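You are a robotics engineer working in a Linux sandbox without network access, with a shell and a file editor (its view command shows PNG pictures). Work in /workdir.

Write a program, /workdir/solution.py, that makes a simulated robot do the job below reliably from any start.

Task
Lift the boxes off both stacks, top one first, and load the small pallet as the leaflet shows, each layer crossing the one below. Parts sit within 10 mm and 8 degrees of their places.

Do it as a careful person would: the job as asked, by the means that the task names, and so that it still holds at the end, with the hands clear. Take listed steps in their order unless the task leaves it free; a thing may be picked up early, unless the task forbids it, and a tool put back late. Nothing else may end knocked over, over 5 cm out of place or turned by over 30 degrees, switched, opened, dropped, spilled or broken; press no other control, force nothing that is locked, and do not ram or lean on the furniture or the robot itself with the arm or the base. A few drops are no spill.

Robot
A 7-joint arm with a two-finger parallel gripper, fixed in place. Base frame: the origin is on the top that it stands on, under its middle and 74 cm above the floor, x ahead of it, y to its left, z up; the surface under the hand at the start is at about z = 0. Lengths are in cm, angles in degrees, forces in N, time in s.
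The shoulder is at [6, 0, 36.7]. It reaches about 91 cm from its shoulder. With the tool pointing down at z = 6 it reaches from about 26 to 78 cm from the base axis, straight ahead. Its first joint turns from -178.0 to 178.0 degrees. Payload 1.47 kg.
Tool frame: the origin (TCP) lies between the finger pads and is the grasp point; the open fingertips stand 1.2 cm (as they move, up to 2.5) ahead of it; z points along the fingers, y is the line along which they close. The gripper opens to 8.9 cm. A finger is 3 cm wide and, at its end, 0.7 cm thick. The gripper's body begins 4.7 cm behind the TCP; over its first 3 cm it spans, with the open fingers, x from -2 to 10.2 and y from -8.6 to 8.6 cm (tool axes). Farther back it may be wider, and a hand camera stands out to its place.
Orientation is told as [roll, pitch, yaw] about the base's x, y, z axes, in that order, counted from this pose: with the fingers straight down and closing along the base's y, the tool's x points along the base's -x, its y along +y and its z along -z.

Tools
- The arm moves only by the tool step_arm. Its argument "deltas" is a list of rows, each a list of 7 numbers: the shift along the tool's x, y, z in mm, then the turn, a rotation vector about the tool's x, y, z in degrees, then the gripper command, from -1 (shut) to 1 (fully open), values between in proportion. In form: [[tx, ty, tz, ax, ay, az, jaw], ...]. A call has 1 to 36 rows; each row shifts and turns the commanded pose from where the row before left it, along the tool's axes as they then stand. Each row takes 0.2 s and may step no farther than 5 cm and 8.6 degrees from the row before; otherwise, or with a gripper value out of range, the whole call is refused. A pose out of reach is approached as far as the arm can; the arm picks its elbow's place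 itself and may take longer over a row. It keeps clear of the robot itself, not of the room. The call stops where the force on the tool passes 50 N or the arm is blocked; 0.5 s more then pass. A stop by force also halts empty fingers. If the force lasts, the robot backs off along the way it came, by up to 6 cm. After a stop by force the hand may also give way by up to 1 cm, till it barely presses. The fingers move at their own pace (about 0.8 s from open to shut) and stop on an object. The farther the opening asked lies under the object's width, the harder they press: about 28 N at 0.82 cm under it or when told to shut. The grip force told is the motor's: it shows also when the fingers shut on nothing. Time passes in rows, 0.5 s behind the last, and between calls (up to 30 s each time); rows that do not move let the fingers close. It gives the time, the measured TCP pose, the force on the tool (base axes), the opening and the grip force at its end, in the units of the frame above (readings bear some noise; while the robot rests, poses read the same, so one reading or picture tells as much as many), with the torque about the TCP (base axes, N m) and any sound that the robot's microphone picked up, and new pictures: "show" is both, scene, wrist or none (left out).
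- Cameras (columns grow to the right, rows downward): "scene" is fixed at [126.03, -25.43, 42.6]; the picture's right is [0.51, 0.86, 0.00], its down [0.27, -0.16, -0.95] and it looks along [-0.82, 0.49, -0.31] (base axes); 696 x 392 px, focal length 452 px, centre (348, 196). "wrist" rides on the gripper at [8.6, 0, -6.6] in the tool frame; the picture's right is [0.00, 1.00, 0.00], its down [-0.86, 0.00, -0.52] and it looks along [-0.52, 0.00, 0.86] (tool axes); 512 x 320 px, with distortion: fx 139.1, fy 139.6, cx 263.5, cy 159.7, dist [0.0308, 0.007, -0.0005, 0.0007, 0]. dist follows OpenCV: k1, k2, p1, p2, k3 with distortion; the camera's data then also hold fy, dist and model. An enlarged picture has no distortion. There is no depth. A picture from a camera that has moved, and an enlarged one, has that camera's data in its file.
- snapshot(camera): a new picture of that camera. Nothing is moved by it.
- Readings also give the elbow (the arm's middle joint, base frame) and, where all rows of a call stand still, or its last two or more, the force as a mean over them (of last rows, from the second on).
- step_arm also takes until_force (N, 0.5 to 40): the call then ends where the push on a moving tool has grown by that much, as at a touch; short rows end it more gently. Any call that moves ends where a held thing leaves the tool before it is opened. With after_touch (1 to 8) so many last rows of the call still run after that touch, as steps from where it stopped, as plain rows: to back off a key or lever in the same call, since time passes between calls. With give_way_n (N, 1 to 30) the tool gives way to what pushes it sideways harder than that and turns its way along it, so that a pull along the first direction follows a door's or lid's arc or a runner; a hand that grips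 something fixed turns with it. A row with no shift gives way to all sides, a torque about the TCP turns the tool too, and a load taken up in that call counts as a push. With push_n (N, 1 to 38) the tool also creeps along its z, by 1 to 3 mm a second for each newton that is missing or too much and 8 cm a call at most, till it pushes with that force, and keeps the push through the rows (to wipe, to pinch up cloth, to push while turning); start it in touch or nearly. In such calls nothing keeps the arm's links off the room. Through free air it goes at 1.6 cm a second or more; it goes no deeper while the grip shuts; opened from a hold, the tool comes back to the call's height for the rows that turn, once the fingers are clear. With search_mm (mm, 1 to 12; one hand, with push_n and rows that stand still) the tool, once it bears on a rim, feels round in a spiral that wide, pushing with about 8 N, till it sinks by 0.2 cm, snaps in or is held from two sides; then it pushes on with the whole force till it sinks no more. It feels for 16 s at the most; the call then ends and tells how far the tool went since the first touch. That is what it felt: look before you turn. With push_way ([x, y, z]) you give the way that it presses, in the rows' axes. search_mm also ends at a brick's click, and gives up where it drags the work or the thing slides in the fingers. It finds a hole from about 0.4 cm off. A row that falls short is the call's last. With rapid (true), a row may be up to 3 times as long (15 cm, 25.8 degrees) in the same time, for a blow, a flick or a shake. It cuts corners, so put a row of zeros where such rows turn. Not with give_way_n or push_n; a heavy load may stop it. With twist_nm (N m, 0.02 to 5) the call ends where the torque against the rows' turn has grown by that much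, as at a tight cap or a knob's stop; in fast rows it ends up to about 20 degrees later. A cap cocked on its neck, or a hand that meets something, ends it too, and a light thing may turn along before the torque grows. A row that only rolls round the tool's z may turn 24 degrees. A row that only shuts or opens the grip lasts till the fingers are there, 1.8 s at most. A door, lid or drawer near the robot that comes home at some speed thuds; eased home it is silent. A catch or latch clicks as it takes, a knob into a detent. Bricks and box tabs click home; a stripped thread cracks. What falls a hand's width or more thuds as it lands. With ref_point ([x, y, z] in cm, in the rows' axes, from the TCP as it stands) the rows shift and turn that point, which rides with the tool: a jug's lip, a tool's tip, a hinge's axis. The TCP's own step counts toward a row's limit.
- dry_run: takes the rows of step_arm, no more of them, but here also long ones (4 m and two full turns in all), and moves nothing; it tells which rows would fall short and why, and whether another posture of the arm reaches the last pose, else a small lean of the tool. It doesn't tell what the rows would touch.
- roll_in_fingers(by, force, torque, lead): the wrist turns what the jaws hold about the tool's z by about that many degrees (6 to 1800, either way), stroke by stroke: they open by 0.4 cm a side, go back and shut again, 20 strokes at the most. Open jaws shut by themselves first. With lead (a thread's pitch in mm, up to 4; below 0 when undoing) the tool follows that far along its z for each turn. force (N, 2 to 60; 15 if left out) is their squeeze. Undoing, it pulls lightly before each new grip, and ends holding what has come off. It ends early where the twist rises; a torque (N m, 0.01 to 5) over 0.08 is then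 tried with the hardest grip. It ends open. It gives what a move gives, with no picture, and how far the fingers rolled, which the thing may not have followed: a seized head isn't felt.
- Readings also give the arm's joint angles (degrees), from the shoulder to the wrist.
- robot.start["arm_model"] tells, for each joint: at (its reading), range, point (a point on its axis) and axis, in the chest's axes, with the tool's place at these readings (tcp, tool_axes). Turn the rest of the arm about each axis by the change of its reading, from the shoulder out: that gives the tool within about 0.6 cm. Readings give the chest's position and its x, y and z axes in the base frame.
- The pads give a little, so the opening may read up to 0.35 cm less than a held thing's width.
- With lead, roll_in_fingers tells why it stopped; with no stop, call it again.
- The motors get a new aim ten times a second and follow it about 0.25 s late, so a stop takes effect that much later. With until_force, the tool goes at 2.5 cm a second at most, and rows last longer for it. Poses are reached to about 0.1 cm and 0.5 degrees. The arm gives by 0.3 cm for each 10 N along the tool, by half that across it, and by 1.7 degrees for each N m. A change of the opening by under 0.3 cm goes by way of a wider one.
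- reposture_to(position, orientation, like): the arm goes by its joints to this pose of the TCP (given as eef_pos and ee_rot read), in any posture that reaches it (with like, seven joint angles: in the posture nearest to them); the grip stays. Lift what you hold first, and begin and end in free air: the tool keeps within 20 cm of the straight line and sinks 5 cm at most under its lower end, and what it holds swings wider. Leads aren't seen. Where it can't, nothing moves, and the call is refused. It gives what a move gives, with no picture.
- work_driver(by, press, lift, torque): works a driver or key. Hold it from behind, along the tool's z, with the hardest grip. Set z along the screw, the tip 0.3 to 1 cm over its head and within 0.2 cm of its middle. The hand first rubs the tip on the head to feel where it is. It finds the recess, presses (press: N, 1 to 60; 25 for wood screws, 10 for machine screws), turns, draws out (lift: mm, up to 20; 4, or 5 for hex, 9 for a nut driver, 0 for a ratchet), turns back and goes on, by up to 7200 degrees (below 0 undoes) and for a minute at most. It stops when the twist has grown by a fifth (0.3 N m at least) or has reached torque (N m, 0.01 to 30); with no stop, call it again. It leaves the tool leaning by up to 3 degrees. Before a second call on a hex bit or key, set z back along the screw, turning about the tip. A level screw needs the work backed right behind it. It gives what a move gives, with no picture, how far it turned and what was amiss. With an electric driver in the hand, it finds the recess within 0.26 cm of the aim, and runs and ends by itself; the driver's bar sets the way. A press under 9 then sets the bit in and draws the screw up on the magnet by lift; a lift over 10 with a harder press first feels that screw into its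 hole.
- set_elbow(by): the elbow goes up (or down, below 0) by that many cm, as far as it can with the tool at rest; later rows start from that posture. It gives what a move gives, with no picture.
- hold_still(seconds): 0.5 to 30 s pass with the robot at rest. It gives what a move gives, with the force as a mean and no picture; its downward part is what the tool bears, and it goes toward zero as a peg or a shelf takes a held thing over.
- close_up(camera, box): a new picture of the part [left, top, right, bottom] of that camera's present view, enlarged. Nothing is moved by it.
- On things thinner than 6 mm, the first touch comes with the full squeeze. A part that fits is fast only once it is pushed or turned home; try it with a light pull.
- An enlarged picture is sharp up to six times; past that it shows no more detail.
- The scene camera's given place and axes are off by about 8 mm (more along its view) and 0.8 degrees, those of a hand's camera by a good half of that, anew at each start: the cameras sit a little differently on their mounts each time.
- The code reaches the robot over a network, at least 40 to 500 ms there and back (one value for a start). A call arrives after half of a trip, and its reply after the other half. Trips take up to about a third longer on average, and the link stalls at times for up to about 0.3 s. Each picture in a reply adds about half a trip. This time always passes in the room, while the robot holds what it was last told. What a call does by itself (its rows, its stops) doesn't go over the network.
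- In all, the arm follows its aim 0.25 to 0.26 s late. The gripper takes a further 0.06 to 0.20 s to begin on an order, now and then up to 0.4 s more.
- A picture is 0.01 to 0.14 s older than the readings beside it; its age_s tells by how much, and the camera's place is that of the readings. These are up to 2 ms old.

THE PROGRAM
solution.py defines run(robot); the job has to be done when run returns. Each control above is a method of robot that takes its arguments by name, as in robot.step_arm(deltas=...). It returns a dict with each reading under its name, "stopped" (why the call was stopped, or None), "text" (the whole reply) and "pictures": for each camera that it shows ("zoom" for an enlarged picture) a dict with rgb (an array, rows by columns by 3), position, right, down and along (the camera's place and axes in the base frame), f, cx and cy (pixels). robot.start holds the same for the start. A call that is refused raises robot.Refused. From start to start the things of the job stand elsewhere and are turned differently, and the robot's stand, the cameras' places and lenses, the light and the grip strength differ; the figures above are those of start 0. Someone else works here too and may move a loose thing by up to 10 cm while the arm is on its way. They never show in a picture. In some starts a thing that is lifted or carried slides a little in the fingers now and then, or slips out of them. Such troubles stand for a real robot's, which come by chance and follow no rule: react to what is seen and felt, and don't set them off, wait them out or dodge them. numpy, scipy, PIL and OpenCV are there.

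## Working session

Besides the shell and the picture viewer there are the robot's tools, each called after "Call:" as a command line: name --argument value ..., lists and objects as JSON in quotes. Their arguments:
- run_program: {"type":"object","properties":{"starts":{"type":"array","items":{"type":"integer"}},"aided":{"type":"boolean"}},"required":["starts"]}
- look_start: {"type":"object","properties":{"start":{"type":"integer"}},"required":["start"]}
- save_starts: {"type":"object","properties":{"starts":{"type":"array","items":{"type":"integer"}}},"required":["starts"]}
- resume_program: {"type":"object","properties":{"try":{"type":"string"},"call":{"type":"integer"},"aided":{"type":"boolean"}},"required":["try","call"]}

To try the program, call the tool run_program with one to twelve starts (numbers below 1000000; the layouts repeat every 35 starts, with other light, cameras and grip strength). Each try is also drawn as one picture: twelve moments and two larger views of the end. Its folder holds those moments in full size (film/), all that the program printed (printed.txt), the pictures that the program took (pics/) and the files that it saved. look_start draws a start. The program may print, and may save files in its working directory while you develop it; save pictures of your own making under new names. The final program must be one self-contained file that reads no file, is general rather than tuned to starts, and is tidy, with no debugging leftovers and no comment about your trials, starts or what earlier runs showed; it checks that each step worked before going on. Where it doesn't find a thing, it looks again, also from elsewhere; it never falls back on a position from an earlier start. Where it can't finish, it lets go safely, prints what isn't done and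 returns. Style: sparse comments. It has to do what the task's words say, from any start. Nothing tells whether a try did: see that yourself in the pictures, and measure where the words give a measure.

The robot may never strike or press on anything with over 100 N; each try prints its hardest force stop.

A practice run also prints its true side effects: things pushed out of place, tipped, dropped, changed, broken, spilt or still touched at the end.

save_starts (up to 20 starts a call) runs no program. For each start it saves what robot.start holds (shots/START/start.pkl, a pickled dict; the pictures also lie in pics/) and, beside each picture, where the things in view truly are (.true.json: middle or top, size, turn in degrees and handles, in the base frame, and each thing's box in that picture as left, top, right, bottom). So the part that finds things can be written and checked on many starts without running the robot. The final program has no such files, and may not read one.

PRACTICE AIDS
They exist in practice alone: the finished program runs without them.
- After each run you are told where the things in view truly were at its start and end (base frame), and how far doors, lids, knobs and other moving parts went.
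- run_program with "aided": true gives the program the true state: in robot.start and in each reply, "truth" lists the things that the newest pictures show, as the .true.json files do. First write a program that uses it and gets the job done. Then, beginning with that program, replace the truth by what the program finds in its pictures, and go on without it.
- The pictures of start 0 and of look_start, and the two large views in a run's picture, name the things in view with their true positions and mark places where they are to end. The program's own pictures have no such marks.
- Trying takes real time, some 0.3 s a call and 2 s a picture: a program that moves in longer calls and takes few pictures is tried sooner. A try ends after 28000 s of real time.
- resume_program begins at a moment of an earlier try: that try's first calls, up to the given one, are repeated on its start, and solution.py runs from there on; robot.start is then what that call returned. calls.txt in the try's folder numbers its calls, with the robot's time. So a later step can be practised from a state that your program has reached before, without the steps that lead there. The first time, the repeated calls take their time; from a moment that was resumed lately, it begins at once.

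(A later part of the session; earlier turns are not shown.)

Call:
run_program --starts '[385,386,387,388,390,391,392,393,394,395,396,397]'

```text
start 385: the program ran to its end; ended at 519 s after 300 calls; force stops 0; side effects: none; picture: runs/039_start385/film.png
truly, at the start (base frame, cm): wide flat box middle [27.3, 15.8, 16.9], turned 35.0 degrees; brown gearbox box middle [23.4, 13.3, 12.0], turned 124.0 degrees; brown gearbox box middle [31.2, 18.4, 12.0], turned 123.0 degrees; brown gearbox box middle [68.8, 12.8, 12.0], turned -101.0 degrees; brown gearbox box middle [82.6, 10.6, 12.0], turned -98.0 degrees; white coupling box middle [23.2, 13.3, 7.2], turned 124.0 degrees; white coupling box middle [31.1, 18.6, 7.2], turned 124.0 degrees; white coupling box middle [68.9, 12.5, 7.2], turned -101.0 degrees; white coupling box middle [82.6, 10.8, 7.2], turned -99.0 degrees; green filter box middle [23.3, 13.2, 2.4], turned 123.0 degrees; green filter box middle [31.4, 18.4, 2.4], turned 123.0 degrees; green filter box middle [68.8, 12.5, 2.4], turned -100.0 degrees; green filter box middle [82.7, 11.0, 2.4], turned -97.0 degrees; small pallet middle [52.0, 12.0, 1.6], turned 0.0 degrees
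truly, at the end (base frame, cm): wide flat box middle [52.0, 12.0, 5.6], turned 0.0 degrees; brown gearbox box middle [55.0, 5.2, 10.4], turned -180.0 degrees; brown gearbox box middle [48.9, 18.8, 10.4], turned -180.0 degrees; brown gearbox box middle [45.3, 9.0, 10.4], turned -90.0 degrees; brown gearbox box middle [58.7, 15.1, 10.4], turned -90.0 degrees; white coupling box middle [48.9, 5.3, 15.2], turned 0.0 degrees; white coupling box middle [55.1, 18.7, 15.2], turned 180.0 degrees; white coupling box middle [58.8, 8.8, 15.2], turned -90.0 degrees; white coupling box middle [45.3, 15.4, 15.2], turned -90.0 degrees; green filter box middle [54.8, 5.2, 20.0], turned 0.0 degrees; green filter box middle [49.0, 18.7, 20.0], turned -180.0 degrees; green filter box middle [45.2, 8.8, 20.0], turned -90.0 degrees; green filter box middle [58.8, 14.8, 20.0], turned -90.0 degrees; small pallet middle [52.1, 11.8, 1.6], turned 0.0 degrees

start 386: the program ran to its end; ended at 522 s after 342 calls; force stops 0; side effects: none; picture: runs/039_start386/film.png
truly, at the start (base frame, cm): wide flat box middle [7.4, -38.3, 16.9], turned -3.0 degrees; brown gearbox box middle [2.8, -37.9, 12.0], turned 86.0 degrees; brown gearbox box middle [12.1, -38.6, 12.0], turned 85.0 degrees; brown gearbox box middle [56.1, -22.4, 12.0], turned -43.0 degrees; brown gearbox box middle [53.5, -40.5, 12.0], turned -61.0 degrees; white coupling box middle [2.7, -37.7, 7.2], turned 86.0 degrees; white coupling box middle [12.1, -38.4, 7.2], turned 86.0 degrees; white coupling box middle [56.4, -22.5, 7.2], turned -43.0 degrees; white coupling box middle [53.3, -40.4, 7.2], turned -62.0 degrees; green filter box middle [2.7, -37.9, 2.4], turned 85.0 degrees; green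 filter box middle [12.2, -38.8, 2.4], turned 85.0 degrees; green filter box middle [56.3, -22.6, 2.4], turned -43.0 degrees; green filter box middle [53.3, -40.2, 2.4], turned -60.0 degrees; small pallet middle [32.0, -28.0, 1.6], turned 0.0 degrees; pallet load leaflet middle [53.1, 3.2, 13.3], turned 4.0 degrees
truly, at the end (base frame, cm): wide flat box middle [32.1, -28.1, 5.6], turned 90.0 degrees; brown gearbox box middle [35.1, -34.8, 10.4], turned -180.0 degrees; brown gearbox box middle [25.3, -31.0, 10.4], turned 90.0 degrees; brown gearbox box middle [38.8, -24.8, 10.4], turned -90.0 degrees; brown gearbox box middle [28.9, -21.3, 10.4], turned -1.0 degrees; white coupling box middle [28.9, -34.8, 15.2], turned 180.0 degrees; white coupling box middle [25.3, -25.0, 15.2], turned 90.0 degrees; white coupling box middle [38.7, -31.2, 15.2], turned -90.0 degrees; white coupling box middle [34.9, -21.3, 15.2], turned 0.0 degrees; green filter box middle [29.1, -21.3, 20.0], turned 180.0 degrees; green filter box middle [25.3, -31.2, 20.0], turned 90.0 degrees; green filter box middle [35.1, -34.8, 20.0], turned 0.0 degrees; green filter box middle [38.8, -25.0, 20.0], turned -90.0 degrees; small pallet middle [32.0, -28.1, 1.6], turned 0.0 degrees

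start 387: the program ran to its end; ended at 579 s after 339 calls; force stops 0; side effects: none; picture: runs/039_start387/film.png
truly, at the start (base frame, cm): wide flat box middle [74.8, -15.8, 16.9], turned 178.0 degrees; brown gearbox box middle [79.5, -16.1, 12.0], turned -93.0 degrees; brown gearbox box middle [70.1, -15.6, 12.0], turned -94.0 degrees; brown gearbox box middle [32.0, -17.9, 12.0], turned 83.0 degrees; brown gearbox box middle [28.9, 0.4, 12.0], turned -7.0 degrees; white coupling box middle [79.5, -16.3, 7.2], turned -93.0 degrees; white coupling box middle [70.1, -15.8, 7.2], turned -93.0 degrees; white coupling box middle [31.9, -17.6, 7.2], turned 83.0 degrees; white coupling box middle [28.7, 0.3, 7.2], turned -7.0 degrees; green filter box middle [79.5, -16.1, 2.4], turned -94.0 degrees; green filter box middle [70.0, -15.4, 2.4], turned -95.0 degrees; green filter box middle [31.9, -17.6, 2.4], turned 83.0 degrees; green filter box middle [28.5, 0.4, 2.4], turned -6.0 degrees; pallet load leaflet middle [30.6, -48.0, 13.3], turned 173.0 degrees
truly, at the end (base frame, cm): wide flat box middle [48.1, -11.8, 5.6], turned 180.0 degrees; brown gearbox box middle [54.6, -8.8, 10.4], turned -90.0 degrees; brown gearbox box middle [44.9, -5.2, 10.4], turned 0.0 degrees; brown gearbox box middle [51.0, -18.8, 10.4], turned 180.0 degrees; white coupling box middle [41.2, -8.8, 15.2], turned -90.0 degrees; white coupling box middle [54.8, -14.8, 15.2], turned 89.0 degrees; white coupling box middle [51.0, -5.2, 15.2], turned -180.0 degrees; green filter box middle [54.7, -9.0, 20.0], turned -90.0 degrees; green filter box middle [44.9, -5.2, 20.0], turned 0.0 degrees; green filter box middle [41.3, -15.1, 20.0], turned 90.0 degrees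; green filter box middle [50.7, -18.6, 20.0], turned -180.0 degrees; small pallet middle [48.0, -11.8, 1.6], turned 180.0 degrees

start 388: the program ran to its end; ended at 552 s after 349 calls; force stops 0; side effects: none; picture: runs/039_start388/film.png
truly, at the start (base frame, cm): wide flat box middle [5.7, -30.8, 16.9], turned 17.0 degrees; brown gearbox box middle [1.2, -32.0, 12.0], turned 106.0 degrees; brown gearbox box middle [10.1, -29.5, 12.0], turned 105.0 degrees; brown gearbox box middle [52.1, -29.4, 12.0], turned -35.0 degrees; brown gearbox box middle [68.0, -23.6, 12.0], turned 97.0 degrees; white coupling box middle [1.0, -31.9, 7.2], turned 106.0 degrees; white coupling box middle [10.1, -29.3, 7.2], turned 106.0 degrees; white coupling box middle [52.4, -29.5, 7.2], turned -35.0 degrees; white coupling box middle [68.1, -23.7, 7.2], turned 96.0 degrees; green filter box middle [1.1, -32.0, 2.4], turned 105.0 degrees; green filter box middle [10.4, -29.6, 2.4], turned 105.0 degrees; green filter box middle [52.3, -29.5, 2.4], turned -35.0 degrees; green filter box middle [68.0, -24.0, 2.4], turned 98.0 degrees
truly, at the end (base frame, cm): wide flat box middle [32.0, -27.8, 5.6], turned 89.0 degrees; brown gearbox box middle [28.9, -21.4, 10.4], turned -179.0 degrees; brown gearbox box middle [34.9, -34.8, 10.4], turned -180.0 degrees; brown gearbox box middle [25.4, -31.0, 10.4], turned -90.0 degrees; brown gearbox box middle [38.9, -25.3, 10.4], turned 90.0 degrees; white coupling box middle [25.4, -25.0, 15.2], turned 91.0 degrees; white coupling box middle [29.0, -34.9, 15.2], turned -180.0 degrees; white coupling box middle [35.2, -21.3, 15.2], turned 0.0 degrees; white coupling box middle [38.9, -31.2, 15.2], turned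 90.0 degrees; green filter box middle [29.0, -21.2, 20.0], turned -180.0 degrees; green filter box middle [35.1, -34.8, 20.0], turned -180.0 degrees; green filter box middle [25.4, -31.0, 20.0], turned -90.0 degrees; green filter box middle [39.0, -25.0, 20.0], turned 90.0 degrees; small pallet middle [32.0, -28.1, 1.6], turned 0.0 degrees

start 390: the program ran to its end; ended at 498 s after 324 calls; force stops 0; side effects: none; picture: runs/039_start390/film.png
truly, at the start (base frame, cm): wide flat box middle [25.2, -18.8, 16.9], turned 67.0 degrees; brown gearbox box middle [23.3, -23.0, 12.0], turned 157.0 degrees; brown gearbox box middle [27.1, -14.5, 12.0], turned 155.0 degrees; brown gearbox box middle [52.1, 23.5, 12.0], turned 75.0 degrees; brown gearbox box middle [66.6, 14.7, 12.0], turned 85.0 degrees; white coupling box middle [23.1, -23.1, 7.2], turned 157.0 degrees; white coupling box middle [26.9, -14.4, 7.2], turned 156.0 degrees; white coupling box middle [52.1, 23.8, 7.2], turned 75.0 degrees; white coupling box middle [66.6, 14.6, 7.2], turned 85.0 degrees; green filter box middle [23.3, -23.1, 2.4], turned 156.0 degrees; green filter box middle [27.3, -14.4, 2.4], turned 155.0 degrees; green filter box middle [52.1, 23.8, 2.4], turned 75.0 degrees; green filter box middle [66.5, 14.4, 2.4], turned 86.0 degrees; pallet load leaflet middle [36.3, 44.1, 13.3], turned 42.0 degrees; small pallet middle [42.4, 2.8, 1.6], turned 45.0 degrees
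truly, at the end (base frame, cm): wide flat box middle [42.4, 2.8, 5.6], turned 135.0 degrees; brown gearbox box middle [40.0, -4.2, 10.4], turned -45.0 degrees; brown gearbox box middle [35.6, 5.5, 10.4], turned -135.0 degrees; brown gearbox box middle [49.5, 0.2, 10.4], turned 45.0 degrees; brown gearbox box middle [45.3, 9.7, 10.4], turned 135.0 degrees; white coupling box middle [39.5, 9.5, 15.2], turned -135.0 degrees; white coupling box middle [45.1, -4.1, 15.2], turned 45.0 degrees; white coupling box middle [49.4, 5.6, 15.2], turned 135.0 degrees; green filter box middle [40.0, -4.1, 20.0], turned -45.0 degrees; green filter box middle [35.4, 5.4, 20.0], turned -135.0 degrees; green filter box middle [49.5, 0.3, 20.0], turned 45.0 degrees; green filter box middle [45.1, 9.9, 20.0], turned 135.0 degrees; small pallet middle [42.5, 2.7, 1.6], turned 45.0 degrees

start 391: the program ran to its end; ended at 689 s after 341 calls; force stops 0; side effects: none; picture: runs/039_start391/film.png
truly, at the start (base frame, cm): wide flat box middle [32.6, 12.4, 16.9], turned -26.0 degrees; brown gearbox box middle [28.5, 14.6, 12.0], turned 63.0 degrees; brown gearbox box middle [36.8, 10.3, 12.0], turned 62.0 degrees; brown gearbox box middle [73.8, -3.6, 12.0], turned -71.0 degrees; brown gearbox box middle [86.8, 14.2, 12.0], turned -84.0 degrees; white coupling box middle [28.5, 14.8, 7.2], turned 63.0 degrees; white coupling box middle [36.9, 10.5, 7.2], turned 63.0 degrees; white coupling box middle [74.0, -3.8, 7.2], turned -72.0 degrees; white coupling box middle [86.7, 14.3, 7.2], turned -85.0 degrees; green filter box middle [28.4, 14.6, 2.4], turned 62.0 degrees; green filter box middle [36.9, 10.1, 2.4], turned 62.0 degrees; green filter box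 middle [74.0, -3.8, 2.4], turned -71.0 degrees; green filter box middle [86.8, 14.5, 2.4], turned -83.0 degrees
truly, at the end (base frame, cm): wide flat box middle [57.0, 6.7, 5.6], turned 0.0 degrees; brown gearbox box middle [54.2, 13.8, 10.4], turned 0.0 degrees; brown gearbox box middle [60.2, 0.2, 10.4], turned 0.0 degrees; brown gearbox box middle [63.8, 10.1, 10.4], turned -90.0 degrees; brown gearbox box middle [50.3, 4.2, 10.4], turned -90.0 degrees; white coupling box middle [60.3, 13.7, 15.2], turned 0.0 degrees; white coupling box middle [54.1, 0.2, 15.2], turned 0.0 degrees; white coupling box middle [63.8, 4.0, 15.2], turned -90.0 degrees; white coupling box middle [50.3, 10.1, 15.2], turned -90.0 degrees; green filter box middle [54.0, 13.7, 20.0], turned -1.0 degrees; green filter box middle [60.2, 0.2, 20.0], turned 0.0 degrees; green filter box middle [50.4, 4.1, 20.0], turned -90.0 degrees; green filter box middle [63.9, 10.2, 20.0], turned -90.0 degrees; small pallet middle [57.0, 6.9, 1.6], turned 0.0 degrees

start 392: the program ran to its end; ended at 536 s after 294 calls; force stops 0; side effects: none; picture: runs/039_start392/film.png
truly, at the start (base frame, cm): wide flat box middle [23.0, -16.5, 16.9], turned 39.0 degrees; brown gearbox box middle [19.3, -19.4, 12.0], turned 129.0 degrees; brown gearbox box middle [26.7, -13.6, 12.0], turned 127.0 degrees; brown gearbox box middle [40.4, 28.3, 12.0], turned 60.0 degrees; brown gearbox box middle [55.6, 35.6, 12.0], turned -62.0 degrees; white coupling box middle [19.2, -19.3, 7.2], turned 129.0 degrees; white coupling box middle [26.6, -13.4, 7.2], turned 128.0 degrees; white coupling box middle [40.5, 28.6, 7.2], turned 60.0 degrees; white coupling box middle [55.4, 35.7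, 7.2], turned -63.0 degrees; green filter box middle [19.3, -19.4, 2.4], turned 128.0 degrees; green filter box middle [26.9, -13.7, 2.4], turned 127.0 degrees; green filter box middle [40.5, 28.5, 2.4], turned 60.0 degrees; green filter box middle [55.4, 35.9, 2.4], turned -61.0 degrees; small pallet middle [31.8, 6.4, 1.6], turned 45.0 degrees; pallet load leaflet middle [16.1, 43.8, 13.3], turned 44.0 degrees
truly, at the end (base frame, cm): wide flat box middle [31.6, 6.6, 5.6], turned 135.0 degrees; brown gearbox box middle [25.2, 9.2, 10.4], turned -135.0 degrees; brown gearbox box middle [38.7, 3.7, 10.4], turned -135.0 degrees; brown gearbox box middle [34.4, 13.3, 10.4], turned -45.0 degrees; brown gearbox box middle [29.1, -0.5, 10.4], turned -45.0 degrees; white coupling box middle [34.3, -0.7, 15.2], turned -135.0 degrees; white coupling box middle [29.1, 13.3, 15.2], turned -135.0 degrees; white coupling box middle [38.7, 9.0, 15.2], turned -45.0 degrees; white coupling box middle [24.9, 3.7, 15.2], turned -45.0 degrees; green filter box middle [24.8, 8.9, 20.0], turned -135.0 degrees; green filter box middle [29.1, -0.5, 20.0], turned 135.0 degrees; green filter box middle [38.8, 3.8, 20.0], turned 45.0 degrees; green filter box middle [34.4, 13.2, 20.0], turned -45.0 degrees; small pallet middle [31.9, 6.3, 1.6], turned 45.0 degrees

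start 393: the program ran to its end; ended at 480 s after 294 calls; force stops 0; side effects: none; picture: runs/039_start393/film.png
truly, at the start (base frame, cm): wide flat box middle [25.7, -10.4, 16.9], turned 59.0 degrees; brown gearbox box middle [23.2, -14.3, 12.0], turned 149.0 degrees; brown gearbox box middle [28.1, -6.4, 12.0], turned 148.0 degrees; brown gearbox box middle [61.4, 11.9, 12.0], turned -46.0 degrees; brown gearbox box middle [57.7, 27.9, 12.0], turned -41.0 degrees; white coupling box middle [23.0, -14.3, 7.2], turned 149.0 degrees; white coupling box middle [28.0, -6.2, 7.2], turned 149.0 degrees; white coupling box middle [61.6, 11.8, 7.2], turned -47.0 degrees; white coupling box middle [57.5, 28.0, 7.2], turned -42.0 degrees; green filter box middle [23.2, -14.4, 2.4], turned 148.0 degrees; green filter box middle [28.3, -6.3, 2.4], turned 147.0 degrees; green filter box middle [61.6, 11.7, 2.4], turned -46.0 degrees; green filter box middle [57.4, 28.2, 2.4], turned -40.0 degrees; pallet load leaflet middle [22.7, 44.4, 13.3], turned 52.0 degrees; small pallet middle [42.4, 9.9, 1.6], turned 45.0 degrees
truly, at the end (base frame, cm): wide flat box middle [42.5, 9.9, 5.6], turned 45.0 degrees; brown gearbox box middle [35.4, 12.4, 10.4], turned -135.0 degrees; brown gearbox box middle [49.4, 7.4, 10.4], turned -135.0 degrees; brown gearbox box middle [39.7, 3.0, 10.4], turned -45.0 degrees; brown gearbox box middle [44.8, 16.9, 10.4], turned -45.0 degrees; white coupling box middle [44.9, 2.8, 15.2], turned -135.0 degrees; white coupling box middle [39.7, 16.8, 15.2], turned -135.0 degrees; white coupling box middle [49.3, 12.4, 15.2], turned -45.0 degrees; green filter box middle [35.2, 12.2, 20.0], turned -135.0 degrees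; green filter box middle [49.4, 7.2, 20.0], turned -135.0 degrees; green filter box middle [39.9, 2.9, 20.0], turned -45.0 degrees; green filter box middle [45.0, 16.8, 20.0], turned -45.0 degrees; small pallet middle [42.6, 9.9, 1.6], turned 45.0 degrees

start 394: the program ran to its end; ended at 631 s after 365 calls; force stops 0; side effects: none; picture: runs/039_start394/film.png
truly, at the start (base frame, cm): wide flat box middle [34.1, -25.3, 16.9], turned 42.0 degrees; brown gearbox box middle [30.6, -28.4, 12.0], turned 132.0 degrees; brown gearbox box middle [37.6, -22.2, 12.0], turned 131.0 degrees; brown gearbox box middle [57.6, 16.0, 12.0], turned 124.0 degrees; brown gearbox box middle [66.8, 24.2, 12.0], turned -69.0 degrees; white coupling box middle [30.4, -28.3, 7.2], turned 132.0 degrees; white coupling box middle [37.5, -22.0, 7.2], turned 132.0 degrees; white coupling box middle [57.3, 16.1, 7.2], turned 123.0 degrees; white coupling box middle [66.6, 24.3, 7.2], turned -70.0 degrees; green filter box middle [30.5, -28.5, 2.4], turned 131.0 degrees; green filter box middle [37.8, -22.2, 2.4], turned 130.0 degrees; green filter box middle [57.4, 16.2, 2.4], turned 124.0 degrees; green filter box middle [66.6, 24.5, 2.4], turned -69.0 degrees; small pallet middle [42.4, 2.8, 1.6], turned 45.0 degrees; pallet load leaflet middle [39.8, 41.8, 13.3], turned 43.0 degrees
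truly, at the end (base frame, cm): wide flat box middle [42.5, 2.6, 5.6], turned 134.0 degrees; brown gearbox box middle [49.4, 0.0, 10.4], turned -135.0 degrees; brown gearbox box middle [35.7, 5.5, 10.4], turned -135.0 degrees; brown gearbox box middle [45.2, 9.8, 10.4], turned 135.0 degrees; brown gearbox box middle [39.8, -4.1, 10.4], turned -45.0 degrees; white coupling box middle [39.9, 9.6, 15.2], turned -135.0 degrees; white coupling box middle [49.3, 5.6, 15.2], turned 135.0 degrees; white coupling box middle [45.1, -4.3, 15.2], turned -135.0 degrees; green filter box middle [49.5, 0.0, 20.0], turned -135.0 degrees; green filter box middle [35.6, 5.3, 20.0], turned -135.0 degrees; green filter box middle [45.1, 9.8, 20.0], turned 135.0 degrees; green filter box middle [39.9, -4.2, 20.0], turned -45.0 degrees; small pallet middle [42.5, 2.7, 1.6], turned 45.0 degrees

start 395: the program ran to its end; ended at 558 s after 307 calls; force stops 0; side effects: none; picture: runs/039_start395/film.png
truly, at the start (base frame, cm): wide flat box middle [25.9, -16.9, 16.9], turned 14.0 degrees; brown gearbox box middle [21.3, -17.9, 12.0], turned 104.0 degrees; brown gearbox box middle [30.4, -15.8, 12.0], turned 103.0 degrees; brown gearbox box middle [50.6, 19.4, 12.0], turned 157.0 degrees; brown gearbox box middle [65.3, 25.9, 12.0], turned 147.0 degrees; white coupling box middle [21.2, -17.8, 7.2], turned 104.0 degrees; white coupling box middle [30.4, -15.6, 7.2], turned 104.0 degrees; white coupling box middle [50.3, 19.3, 7.2], turned 157.0 degrees; white coupling box middle [65.5, 25.9, 7.2], turned 146.0 degrees; green filter box middle [21.2, -18.0, 2.4], turned 103.0 degrees; green filter box middle [30.6, -15.9, 2.4], turned 102.0 degrees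; green filter box middle [50.4, 19.4, 2.4], turned 157.0 degrees; green filter box middle [65.7, 25.7, 2.4], turned 148.0 degrees; small pallet middle [42.4, 2.8, 1.6], turned 45.0 degrees
truly, at the end (base frame, cm): wide flat box middle [42.6, 2.8, 5.6], turned 45.0 degrees; brown gearbox box middle [49.5, 0.3, 10.4], turned 45.0 degrees; brown gearbox box middle [45.1, 9.9, 10.4], turned 135.0 degrees; brown gearbox box middle [39.8, -3.9, 10.4], turned 135.0 degrees; brown gearbox box middle [35.6, 5.3, 10.4], turned -135.0 degrees; white coupling box middle [45.1, -4.3, 15.2], turned -135.0 degrees; white coupling box middle [49.4, 5.7, 15.2], turned 135.0 degrees; white coupling box middle [35.7, 0.2, 15.2], turned 135.0 degrees; white coupling box middle [39.9, 9.7, 15.2], turned -135.0 degrees; green filter box middle [49.7, 0.4, 20.0], turned 45.0 degrees; green filter box middle [45.2, 9.7, 20.0], turned 135.0 degrees; green filter box middle [39.7, -3.9, 20.0], turned 136.0 degrees; green filter box middle [35.6, 5.4, 20.0], turned -135.0 degrees; small pallet middle [42.6, 2.8, 1.6], turned 45.0 degrees

start 396: the program ran to its end; ended at 642 s after 310 calls; force stops 0; side effects: none; picture: runs/039_start396/film.png
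truly, at the start (base frame, cm): wide flat box middle [27.8, -6.3, 16.9], turned -63.0 degrees; brown gearbox box middle [29.9, -10.5, 12.0], turned 25.0 degrees; brown gearbox box middle [51.0, -44.7, 12.0], turned 17.0 degrees; brown gearbox box middle [69.7, -53.7, 12.0], turned -152.0 degrees; white coupling box middle [25.9, -1.9, 7.2], turned 27.0 degrees; white coupling box middle [30.1, -10.4, 7.2], turned 26.0 degrees; white coupling box middle [51.2, -44.5, 7.2], turned 17.0 degrees; white coupling box middle [69.8, -53.6, 7.2], turned -153.0 degrees; green filter box middle [25.7, -2.0, 2.4], turned 26.0 degrees; green filter box middle [29.8, -10.7, 2.4], turned 25.0 degrees; green filter box middle [51.3, -44.6, 2.4], turned 17.0 degrees; green filter box middle [70.1, -53.5, 2.4], turned -151.0 degrees; small pallet middle [38.2, -28.3, 1.6], turned -45.0 degrees
truly, at the end (base frame, cm): wide flat box middle [38.1, -28.5, 5.6], turned -45.0 degrees; brown gearbox box middle [40.7, -21.2, 10.4], turned -45.0 degrees; brown gearbox box middle [45.1, -30.8, 10.4], turned 45.0 degrees; brown gearbox box middle [35.4, -35.2, 10.4], turned -45.0 degrees; brown gearbox box middle [31.1, -25.9, 10.4], turned -134.0 degrees; white coupling box middle [31.3, -31.0, 15.2], turned -45.0 degrees; white coupling box middle [45.1, -25.5, 15.2], turned -44.0 degrees; white coupling box middle [40.9, -35.1, 15.2], turned 45.0 degrees; white coupling box middle [35.9, -21.2, 15.2], turned -134.0 degrees; green filter box middle [35.8, -35.4, 20.0], turned 135.0 degrees; green filter box middle [31.0, -25.6, 20.0], turned 45.0 degrees; green filter box middle [40.7, -21.4, 20.0], turned -45.0 degrees; green filter box middle [45.3, -30.8, 20.0], turned -134.0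 degrees; small pallet middle [38.1, -28.4, 1.6], turned -45.0 degrees

start 397: the program ran to its end; ended at 548 s after 318 calls; force stops 0; side effects: none; picture: runs/039_start397/film.png
truly, at the start (base frame, cm): wide flat box middle [19.3, -22.0, 16.9], turned 18.0 degrees; brown gearbox box middle [14.9, -23.3, 12.0], turned 107.0 degrees; brown gearbox box middle [23.8, -20.7, 12.0], turned 106.0 degrees; brown gearbox box middle [53.1, 13.8, 12.0], turned 115.0 degrees; brown gearbox box middle [63.7, 31.4, 12.0], turned -36.0 degrees; white coupling box middle [14.7, -23.2, 7.2], turned 107.0 degrees; white coupling box middle [23.8, -20.4, 7.2], turned 107.0 degrees; white coupling box middle [52.9, 13.9, 7.2], turned 115.0 degrees; white coupling box middle [63.5, 31.4, 7.2], turned -37.0 degrees; green filter box middle [14.8, -23.3, 2.4], turned 106.0 degrees; green filter box middle [24.0, -20.8, 2.4], turned 106.0 degrees; green filter box middle [52.9, 14.0, 2.4], turned 115.0 degrees; green filter box middle [63.3, 31.6, 2.4], turned -35.0 degrees; small pallet middle [38.9, -0.7, 1.6], turned 45.0 degrees
truly, at the end (base frame, cm): wide flat box middle [39.0, -0.8, 5.6], turned 45.0 degrees; brown gearbox box middle [32.0, 1.7, 10.4], turned -135.0 degrees; brown gearbox box middle [45.8, -3.6, 10.4], turned -134.0 degrees; brown gearbox box middle [41.7, 6.1, 10.4], turned 135.0 degrees; brown gearbox box middle [36.4, -7.8, 10.4], turned -45.0 degrees; white coupling box middle [36.5, 6.1, 15.2], turned -135.0 degrees; white coupling box middle [32.0, -3.5, 15.2], turned 135.0 degrees; white coupling box middle [45.9, 1.7, 15.2], turned 135.0 degrees; white coupling box middle [41.7, -7.7, 15.2], turned -135.0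 degrees; green filter box middle [32.1, 1.8, 20.0], turned -135.0 degrees; green filter box middle [45.9, -3.4, 20.0], turned 45.0 degrees; green filter box middle [41.5, 6.2, 20.0], turned 135.0 degrees; green filter box middle [36.3, -7.8, 20.0], turned -45.0 degrees; small pallet middle [38.9, -0.7, 1.6], turned 45.0 degrees
```

```bash
cd /workdir && cat dev/judge.py; ls runs/039_start385; for d in runs/039_start*; do echo "$d $(wc -c < $d/printed.txt)"; done
```

```text
"""judge.py < pasted 'truly, at the end' lines: offsets from the leaflet's places."""
import sys,re,numpy as np
for line in sys.stdin:
    if not line.strip(): continue
    name,rest=line.split(' ',1); B=[(k,np.array(eval(p)),float(a)) for k,p,a in re.findall(r'(wide|brown|white|green|small)[a-z ]*?(?:middle )?(\[[^\]]*\]),? (?:turned )?(-?[\d.]+)',rest)]
    _,c,yaw=[b for b in B if b[0]=='small'][0]; R=lambda a:np.array([[np.cos(np.radians(a)),-np.sin(np.radians(a))],[np.sin(np.radians(a)),np.cos(np.radians(a))]]); out=[]; n=0
    for k,p,a in B:
        if k=='small': continue
        n+=1; z={'wide':5.6,'brown':10.4,'white':15.2,'green':20.0}[k]
        P=[(np.zeros(2),q) for q in(0,90)] if k=='wide' else [(R(q)@[2.925*(1 if k=='white' else -1),6.625],q) for q in(0,90,180,270)]
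        out.append(min((np.hypot(np.linalg.norm(R(yaw)@o+c[:2]-p[:2]),p[2]-z)+100*(abs((a-yaw-q+90)%180-90)>45),abs((a-yaw-q+90)%180-90)) for o,q in P))
    print(name,n,'boxes seen, worst %.2f cm, %.0f deg'%(max(o[0] for o in out),max(o[1] for o in out)))
calls.txt
film
film.png
pics
printed.txt
solution.py
runs/039_start385 0
runs/039_start386 0
runs/039_start387 0
runs/039_start388 0
runs/039_start390 0
runs/039_start391 0
runs/039_start392 0
runs/039_start393 0
runs/039_start394 0
runs/039_start395 0
runs/039_start396 0
runs/039_start397 0
```

Call:
run_program --starts '[398,399,401,402,403,404,405,406,407,408]'

```text
start 398: the program ran to its end; ended at 534 s after 300 calls; force stops 0; side effects: none; picture: runs/040_start398/film.png
truly, at the start (base frame, cm): wide flat box middle [29.6, -6.3, 16.9], turned 47.0 degrees; brown gearbox box middle [26.3, -9.6, 12.0], turned 136.0 degrees; brown gearbox box middle [32.9, -3.0, 12.0], turned 135.0 degrees; brown gearbox box middle [66.9, 23.6, 12.0], turned -104.0 degrees; brown gearbox box middle [76.8, 38.0, 12.0], turned 15.0 degrees; white coupling box middle [26.1, -9.6, 7.2], turned 136.0 degrees; white coupling box middle [32.7, -2.8, 7.2], turned 136.0 degrees; white coupling box middle [66.9, 23.3, 7.2], turned -104.0 degrees; white coupling box middle [76.7, 37.9, 7.2], turned 15.0 degrees; green filter box middle [26.3, -9.7, 2.4], turned 135.0 degrees; green filter box middle [33.1, -2.9, 2.4], turned 135.0 degrees; green filter box middle [66.8, 23.3, 2.4], turned -104.0 degrees; green filter box middle [76.5, 37.9, 2.4], turned 16.0 degrees; pallet load leaflet middle [31.3, 42.6, 13.3], turned 42.0 degrees; small pallet middle [42.4, 17.0, 1.6], turned 45.0 degrees
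truly, at the end (base frame, cm): wide flat box middle [42.6, 16.8, 5.6], turned 45.0 degrees; brown gearbox box middle [35.6, 19.5, 10.4], turned -135.0 degrees; brown gearbox box middle [45.1, 24.0, 10.4], turned 135.0 degrees; brown gearbox box middle [49.6, 14.5, 10.4], turned -135.0 degrees; brown gearbox box middle [40.0, 10.0, 10.4], turned -45.0 degrees; white coupling box middle [39.9, 23.9, 15.2], turned 45.0 degrees; white coupling box middle [49.2, 19.9, 15.2], turned 135.0 degrees; white coupling box middle [45.2, 10.1, 15.2], turned -135.0 degrees; white coupling box middle [35.7, 14.4, 15.2], turned -45.0 degrees; green filter box middle [39.9, 10.1, 20.0], turned -45.0 degrees; green filter box middle [35.6, 19.6, 20.0], turned -135.0 degrees; green filter box middle [45.1, 23.9, 20.0], turned -45.0 degrees; green filter box middle [49.5, 14.4, 20.0], turned 45.0 degrees; small pallet middle [42.5, 16.9, 1.6], turned 45.0 degrees

start 399: the program ran to its end; ended at 566 s after 293 calls; force stops 0; side effects: none; picture: runs/040_start399/film.png
truly, at the start (base frame, cm): wide flat box middle [24.0, -16.4, 16.9], turned 10.0 degrees; brown gearbox box middle [19.4, -17.1, 12.0], turned 100.0 degrees; brown gearbox box middle [28.6, -15.6, 12.0], turned 99.0 degrees; brown gearbox box middle [54.9, 20.3, 12.0], turned 102.0 degrees; brown gearbox box middle [67.7, 11.0, 12.0], turned 117.0 degrees; white coupling box middle [19.3, -17.0, 7.2], turned 100.0 degrees; white coupling box middle [28.6, -15.4, 7.2], turned 100.0 degrees; white coupling box middle [54.7, 20.6, 7.2], turned 102.0 degrees; white coupling box middle [67.8, 10.9, 7.2], turned 116.0 degrees; green filter box middle [19.3, -17.2, 2.4], turned 99.0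 degrees; green filter box middle [28.8, -15.7, 2.4], turned 98.0 degrees; green filter box middle [54.8, 20.6, 2.4], turned 103.0 degrees; green filter box middle [67.9, 10.7, 2.4], turned 118.0 degrees; small pallet middle [42.4, 2.8, 1.6], turned 45.0 degrees
truly, at the end (base frame, cm): wide flat box middle [42.7, 2.7, 5.6], turned 44.0 degrees; brown gearbox box middle [39.9, -4.1, 10.4], turned 135.0 degrees; brown gearbox box middle [35.5, 5.3, 10.4], turned -135.0 degrees; brown gearbox box middle [49.7, 0.3, 10.4], turned 45.0 degrees; brown gearbox box middle [45.1, 9.8, 10.4], turned 135.0 degrees; white coupling box middle [35.5, 0.3, 15.2], turned 135.0 degrees; white coupling box middle [39.9, 9.6, 15.2], turned -135.0 degrees; white coupling box middle [45.4, -4.0, 15.2], turned 45.0 degrees; white coupling box middle [49.4, 5.6, 15.2], turned 135.0 degrees; green filter box middle [39.8, -4.0, 20.0], turned 135.0 degrees; green filter box middle [35.5, 5.3, 20.0], turned -135.0 degrees; green filter box middle [49.6, 0.3, 20.0], turned 45.0 degrees; green filter box middle [45.1, 9.9, 20.0], turned 136.0 degrees; small pallet middle [42.5, 2.8, 1.6], turned 45.0 degrees

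start 401: the program ran to its end; ended at 539 s after 316 calls; force stops 0; side effects: none; picture: runs/040_start401/film.png
truly, at the start (base frame, cm): wide flat box middle [31.0, 15.7, 16.9], turned 101.0 degrees; brown gearbox box middle [31.8, 11.1, 12.0], turned -169.0 degrees; brown gearbox box middle [30.2, 20.3, 12.0], turned -170.0 degrees; brown gearbox box middle [14.8, 55.8, 12.0], turned -31.0 degrees; brown gearbox box middle [29.8, 73.8, 12.0], turned -34.0 degrees; white coupling box middle [31.7, 11.0, 7.2], turned -169.0 degrees; white coupling box middle [29.9, 20.3, 7.2], turned -169.0 degrees; white coupling box middle [15.1, 55.8, 7.2], turned -32.0 degrees; white coupling box middle [29.6, 73.8, 7.2], turned -35.0 degrees; green filter box middle [31.8, 11.0, 2.4], turned -170.0 degrees; green filter box middle [30.3, 20.5, 2.4], turned -171.0 degrees; green filter box middle [15.1, 55.7, 2.4], turned -31.0 degrees; green filter box middle [29.5, 74.0, 2.4], turned -33.0 degrees; small pallet middle [23.0, 37.0, 1.6], turned 90.0 degrees
truly, at the end (base frame, cm): wide flat box middle [23.1, 36.8, 5.6], turned -180.0 degrees; brown gearbox box middle [16.4, 33.9, 10.4], turned -90.0 degrees; brown gearbox box middle [26.2, 30.2, 10.4], turned -180.0 degrees; brown gearbox box middle [29.9, 40.1, 10.4], turned -90.0 degrees; brown gearbox box middle [19.9, 43.8, 10.4], turned 0.0 degrees; white coupling box middle [20.0, 30.3, 15.2], turned -180.0 degrees; white coupling box middle [16.3, 40.0, 15.2], turned -90.0 degrees; white coupling box middle [26.1, 43.7, 15.2], turned 0.0 degrees; white coupling box middle [29.9, 34.1, 15.2], turned -90.0 degrees; green filter box middle [29.9, 40.0, 20.0], turned 90.0 degrees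; green filter box middle [26.1, 30.2, 20.0], turned 180.0 degrees; green filter box middle [16.4, 33.8, 20.0], turned -90.0 degrees; green filter box middle [20.0, 43.7, 20.0], turned 0.0 degrees; small pallet middle [23.1, 37.1, 1.6], turned 90.0 degrees

start 402: the program ran to its end; ended at 811 s after 492 calls; force stops 0; side effects: none; picture: runs/040_start402/film.png
truly, at the start (base frame, cm): wide flat box middle [29.3, 17.8, 16.9], turned -27.0 degrees; brown gearbox box middle [25.2, 20.1, 12.0], turned 62.0 degrees; brown gearbox box middle [33.5, 15.6, 12.0], turned 61.0 degrees; brown gearbox box middle [86.0, -3.6, 12.0], turned 151.0 degrees; brown gearbox box middle [73.9, 15.2, 12.0], turned -126.0 degrees; white coupling box middle [25.2, 20.3, 7.2], turned 62.0 degrees; white coupling box middle [33.6, 15.8, 7.2], turned 62.0 degrees; white coupling box middle [85.7, -3.5, 7.2], turned 151.0 degrees; white coupling box middle [73.9, 15.4, 7.2], turned -127.0 degrees; green filter box middle [25.2, 20.1, 2.4], turned 61.0 degrees; green filter box middle [33.5, 15.4, 2.4], turned 61.0 degrees; green filter box middle [85.7, -3.5, 2.4], turned 151.0 degrees; green filter box middle [74.1, 15.6, 2.4], turned -125.0 degrees; small pallet middle [52.0, 12.0, 1.6], turned 0.0 degrees; pallet load leaflet middle [71.6, 48.4, 13.3], turned 1.0 degrees
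truly, at the end (base frame, cm): wide flat box middle [52.1, 12.0, 5.6], turned -90.0 degrees; brown gearbox box middle [58.7, 15.1, 10.4], turned 90.0 degrees; brown gearbox box middle [55.1, 5.3, 10.4], turned 0.0 degrees; brown gearbox box middle [45.2, 8.9, 10.4], turned 90.0 degrees; brown gearbox box middle [49.0, 18.9, 10.4], turned 180.0 degrees; white coupling box middle [49.1, 5.3, 15.2], turned 0.0 degrees; white coupling box middle [55.1, 18.8, 15.2], turned 0.0 degrees; white coupling box middle [45.3, 15.0, 15.2], turned 90.0 degrees; white coupling box middle [58.8, 9.0, 15.2], turned -90.0 degrees; green filter box middle [58.6, 15.1, 20.0], turned -90.0 degrees; green filter box middle [55.1, 5.3, 20.0], turned -1.0 degrees; green filter box middle [49.1, 18.8, 20.0], turned 180.0 degrees; green filter box middle [45.2, 9.0, 20.0], turned -90.0 degrees; small pallet middle [51.9, 12.0, 1.6], turned 0.0 degrees

start 403: the program ran to its end; ended at 560 s after 325 calls; force stops 0; side effects: none; picture: runs/040_start403/film.png
truly, at the start (base frame, cm): wide flat box middle [11.3, -32.8, 16.9], turned 12.0 degrees; brown gearbox box middle [6.7, -33.7, 12.0], turned 102.0 degrees; brown gearbox box middle [15.9, -31.9, 12.0], turned 101.0 degrees; brown gearbox box middle [48.2, -32.1, 12.0], turned -81.0 degrees; brown gearbox box middle [66.5, -42.0, 12.0], turned -118.0 degrees; white coupling box middle [6.6, -33.6, 7.2], turned 102.0 degrees; white coupling box middle [15.9, -31.7, 7.2], turned 102.0 degrees; white coupling box middle [48.4, -32.4, 7.2], turned -81.0 degrees; white coupling box middle [66.5, -41.8, 7.2], turned -119.0 degrees; green filter box middle [6.6, -33.7, 2.4], turned 101.0 degrees; green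 filter box middle [16.1, -32.0, 2.4], turned 100.0 degrees; green filter box middle [48.3, -32.4, 2.4], turned -81.0 degrees; green filter box middle [66.7, -41.6, 2.4], turned -117.0 degrees; small pallet middle [32.0, -28.0, 1.6], turned 0.0 degrees; pallet load leaflet middle [47.5, 2.5, 13.3], turned -19.0 degrees
truly, at the end (base frame, cm): wide flat box middle [31.8, -28.1, 5.6], turned 89.0 degrees; brown gearbox box middle [25.3, -30.9, 10.4], turned 90.0 degrees; brown gearbox box middle [28.8, -21.3, 10.4], turned -180.0 degrees; brown gearbox box middle [38.6, -24.8, 10.4], turned -90.0 degrees; brown gearbox box middle [35.1, -34.8, 10.4], turned -180.0 degrees; white coupling box middle [34.9, -21.3, 15.2], turned -180.0 degrees; white coupling box middle [25.2, -24.8, 15.2], turned 91.0 degrees; white coupling box middle [28.8, -35.0, 15.2], turned 0.0 degrees; white coupling box middle [38.8, -31.0, 15.2], turned -90.0 degrees; green filter box middle [25.2, -31.0, 20.0], turned 90.0 degrees; green filter box middle [35.1, -34.9, 20.0], turned 180.0 degrees; green filter box middle [28.8, -21.4, 20.0], turned 0.0 degrees; green filter box middle [38.8, -25.0, 20.0], turned -90.0 degrees; small pallet middle [32.0, -28.1, 1.6], turned 0.0 degrees

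start 404: the program ran to its end; ended at 508 s after 321 calls; force stops 0; side effects: none; picture: runs/040_start404/film.png
truly, at the start (base frame, cm): wide flat box middle [25.7, 14.0, 16.9], turned -32.0 degrees; brown gearbox box middle [21.8, 16.6, 12.0], turned 58.0 degrees; brown gearbox box middle [29.6, 11.5, 12.0], turned 56.0 degrees; brown gearbox box middle [72.0, 20.9, 12.0], turned -177.0 degrees; brown gearbox box middle [77.2, 6.5, 12.0], turned 46.0 degrees; white coupling box middle [21.8, 16.8, 7.2], turned 58.0 degrees; white coupling box middle [29.8, 11.7, 7.2], turned 58.0 degrees; white coupling box middle [71.8, 20.8, 7.2], turned -177.0 degrees; white coupling box middle [77.2, 6.3, 7.2], turned 45.0 degrees; green filter box middle [29.7, 11.3, 2.4], turned 56.0 degrees; green filter box middle [71.7, 20.9, 2.4], turned -177.0 degrees; green filter box middle [77.0, 6.2, 2.4], turned 47.0 degrees; small pallet middle [52.0, 12.0, 1.6], turned 0.0 degrees
truly, at the end (base frame, cm): wide flat box middle [52.2, 11.9, 5.6], turned -90.0 degrees; brown gearbox box middle [55.0, 5.2, 10.4], turned -180.0 degrees; brown gearbox box middle [45.1, 9.1, 10.4], turned -90.0 degrees; brown gearbox box middle [49.1, 18.7, 10.4], turned 180.0 degrees; white coupling box middle [58.7, 9.0, 15.2], turned 91.0 degrees; white coupling box middle [49.2, 5.3, 15.2], turned 1.0 degrees; white coupling box middle [55.0, 18.7, 15.2], turned 180.0 degrees; white coupling box middle [45.2, 15.1, 15.2], turned 90.0 degrees; green filter box middle [54.7, 5.3, 20.0], turned -180.0 degrees; green filter box middle [45.2, 9.1, 20.0], turned -90.0 degrees; green filter box middle [48.8, 18.8, 20.0], turned -180.0 degrees; green filter box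 middle [58.5, 15.0, 20.0], turned 90.0 degrees; small pallet middle [52.0, 12.0, 1.6], turned 0.0 degrees

start 405: the program ran to its end; ended at 611 s after 330 calls; force stops 0; side effects: none; picture: runs/040_start405/film.png
truly, at the start (base frame, cm): wide flat box middle [31.1, 4.8, 16.9], turned 81.0 degrees; brown gearbox box middle [30.2, 0.3, 12.0], turned 170.0 degrees; brown gearbox box middle [31.9, 9.4, 12.0], turned 169.0 degrees; brown gearbox box middle [24.4, 57.0, 12.0], turned -178.0 degrees; brown gearbox box middle [28.5, 68.7, 12.0], turned 83.0 degrees; white coupling box middle [30.0, 0.2, 7.2], turned 170.0 degrees; white coupling box middle [31.7, 9.5, 7.2], turned 170.0 degrees; white coupling box middle [24.1, 56.9, 7.2], turned -178.0 degrees; white coupling box middle [28.6, 68.5, 7.2], turned 83.0 degrees; green filter box middle [30.2, 0.2, 2.4], turned 169.0 degrees; green filter box middle [32.1, 9.6, 2.4], turned 168.0 degrees; green filter box middle [24.1, 57.0, 2.4], turned -178.0 degrees; green filter box middle [28.5, 68.3, 2.4], turned 84.0 degrees; small pallet middle [28.0, 32.0, 1.6], turned 90.0 degrees
truly, at the end (base frame, cm): wide flat box middle [27.6, 32.3, 5.6], turned 90.0 degrees; brown gearbox box middle [24.9, 38.8, 10.4], turned -180.0 degrees; brown gearbox box middle [30.9, 25.4, 10.4], turned -180.0 degrees; brown gearbox box middle [34.6, 35.1, 10.4], turned 90.0 degrees; brown gearbox box middle [21.2, 29.0, 10.4], turned 90.0 degrees; white coupling box middle [30.8, 38.8, 15.2], turned 180.0 degrees; white coupling box middle [34.7, 29.0, 15.2], turned 90.0 degrees; white coupling box middle [21.2, 34.9, 15.2], turned 90.0 degrees; green filter box middle [31.1, 25.3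, 20.0], turned 180.0 degrees; green filter box middle [21.1, 29.1, 20.0], turned -90.0 degrees; green filter box middle [25.2, 38.8, 20.0], turned -180.0 degrees; green filter box middle [34.6, 35.3, 20.0], turned 90.0 degrees; small pallet middle [28.0, 32.0, 1.6], turned 90.0 degrees

start 406: the program ran to its end; ended at 488 s after 318 calls; force stops 0; side effects: none; picture: runs/040_start406/film.png
truly, at the start (base frame, cm): wide flat box middle [4.7, -34.0, 16.9], turned -20.0 degrees; brown gearbox box middle [0.4, -32.3, 12.0], turned 69.0 degrees; brown gearbox box middle [9.1, -35.7, 12.0], turned 68.0 degrees; brown gearbox box middle [51.1, -39.3, 12.0], turned -164.0 degrees; brown gearbox box middle [65.2, -24.9, 12.0], turned -36.0 degrees; white coupling box middle [0.3, -32.1, 7.2], turned 69.0 degrees; white coupling box middle [9.2, -35.5, 7.2], turned 69.0 degrees; white coupling box middle [50.9, -39.5, 7.2], turned -164.0 degrees; white coupling box middle [65.1, -24.9, 7.2], turned -37.0 degrees; green filter box middle [0.3, -32.3, 2.4], turned 68.0 degrees; green filter box middle [9.2, -35.9, 2.4], turned 68.0 degrees; green filter box middle [50.9, -39.4, 2.4], turned -164.0 degrees; green filter box middle [64.9, -24.7, 2.4], turned -35.0 degrees; small pallet middle [32.0, -28.0, 1.6], turned 0.0 degrees
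truly, at the end (base frame, cm): wide flat box middle [32.0, -27.8, 5.6], turned 90.0 degrees; brown gearbox box middle [25.2, -31.0, 10.4], turned 90.0 degrees; brown gearbox box middle [38.8, -25.1, 10.4], turned 90.0 degrees; brown gearbox box middle [35.2, -35.0, 10.4], turned 180.0 degrees; brown gearbox box middle [28.9, -21.4, 10.4], turned 0.0 degrees; white coupling box middle [38.8, -31.1, 15.2], turned 90.0 degrees; white coupling box middle [25.2, -25.0, 15.2], turned 90.0 degrees; white coupling box middle [28.9, -34.8, 15.2], turned 180.0 degrees; white coupling box middle [35.0, -21.3, 15.2], turned 0.0 degrees; green filter box middle [25.3, -31.0, 20.0], turned 90.0 degrees; green filter box middle [38.8, -25.0, 20.0], turned 90.0 degrees; green filter box middle [35.0, -34.8, 20.0], turned -180.0 degrees; green filter box middle [29.0, -21.3, 20.0], turned 0.0 degrees; small pallet middle [32.0, -28.1, 1.6], turned 0.0 degrees

start 407: the program ran to its end; ended at 468 s after 300 calls; force stops 0; side effects: none; picture: runs/040_start407/film.png
truly, at the start (base frame, cm): wide flat box middle [27.1, 19.7, 16.9], turned -35.0 degrees; brown gearbox box middle [30.9, 17.0, 12.0], turned 54.0 degrees; brown gearbox box middle [72.0, 9.5, 12.0], turned -107.0 degrees; brown gearbox box middle [86.1, 15.8, 12.0], turned -96.0 degrees; white coupling box middle [23.4, 22.7, 7.2], turned 55.0 degrees; white coupling box middle [31.1, 17.2, 7.2], turned 55.0 degrees; white coupling box middle [72.0, 9.2, 7.2], turned -107.0 degrees; white coupling box middle [86.0, 15.9, 7.2], turned -97.0 degrees; green filter box middle [23.3, 22.5, 2.4], turned 54.0 degrees; green filter box middle [31.0, 16.8, 2.4], turned 53.0 degrees; green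 filter box middle [72.0, 9.2, 2.4], turned -107.0 degrees; green filter box middle [86.1, 16.1, 2.4], turned -95.0 degrees
truly, at the end (base frame, cm): wide flat box middle [52.2, 11.7, 5.6], turned -90.0 degrees; brown gearbox box middle [55.2, 5.3, 10.4], turned 0.0 degrees; brown gearbox box middle [49.2, 18.8, 10.4], turned 0.0 degrees; brown gearbox box middle [58.9, 15.2, 10.4], turned -90.0 degrees; brown gearbox box middle [45.5, 9.2, 10.4], turned -90.0 degrees; white coupling box middle [54.8, 18.7, 15.2], turned 0.0 degrees; white coupling box middle [49.3, 5.2, 15.2], turned 0.0 degrees; white coupling box middle [58.8, 9.0, 15.2], turned -90.0 degrees; white coupling box middle [45.3, 15.2, 15.2], turned -90.0 degrees; green filter box middle [55.2, 5.1, 20.0], turned 0.0 degrees; green filter box middle [49.0, 18.7, 20.0], turned 0.0 degrees; green filter box middle [45.4, 9.2, 20.0], turned -90.0 degrees; green filter box middle [58.8, 15.2, 20.0], turned -90.0 degrees; small pallet middle [52.0, 11.9, 1.6], turned 0.0 degrees

start 408: the program ran to its end; ended at 526 s after 330 calls; force stops 0; side effects: none; picture: runs/040_start408/film.png
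truly, at the start (base frame, cm): wide flat box middle [28.0, 14.7, 16.9], turned 14.0 degrees; brown gearbox box middle [23.4, 13.7, 12.0], turned 104.0 degrees; brown gearbox box middle [32.5, 15.8, 12.0], turned 103.0 degrees; brown gearbox box middle [69.7, 9.2, 12.0], turned 103.0 degrees; brown gearbox box middle [86.1, 11.3, 12.0], turned -120.0 degrees; white coupling box middle [23.3, 13.8, 7.2], turned 104.0 degrees; white coupling box middle [32.5, 16.0, 7.2], turned 104.0 degrees; white coupling box middle [69.6, 9.5, 7.2], turned 103.0 degrees; white coupling box middle [86.1, 11.4, 7.2], turned -121.0 degrees; green filter box middle [23.3, 13.6, 2.4], turned 103.0 degrees; green filter box middle [32.7, 15.7, 2.4], turned 102.0 degrees; green filter box middle [69.6, 9.5, 2.4], turned 103.0 degrees; green filter box middle [86.3, 11.6, 2.4], turned -119.0 degrees
truly, at the end (base frame, cm): wide flat box middle [52.0, 12.3, 5.6], turned 0.0 degrees; brown gearbox box middle [49.0, 18.9, 10.4], turned 0.0 degrees; brown gearbox box middle [55.0, 5.3, 10.4], turned 0.0 degrees; brown gearbox box middle [58.8, 15.1, 10.4], turned 90.0 degrees; brown gearbox box middle [45.3, 9.2, 10.4], turned -90.0 degrees; white coupling box middle [55.1, 19.0, 15.2], turned -180.0 degrees; white coupling box middle [58.7, 9.2, 15.2], turned 90.0 degrees; white coupling box middle [45.3, 15.2, 15.2], turned -90.0 degrees; green filter box middle [55.2, 5.4, 20.0], turned -180.0 degrees; green filter box middle [49.1, 18.9, 20.0], turned 0.0 degrees; green filter box middle [45.1, 8.9, 20.0], turned 90.0 degrees; green filter box middle [58.7, 15.2, 20.0], turned -90.0 degrees; small pallet middle [52.0, 11.9, 1.6], turned 0.0 degrees
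```

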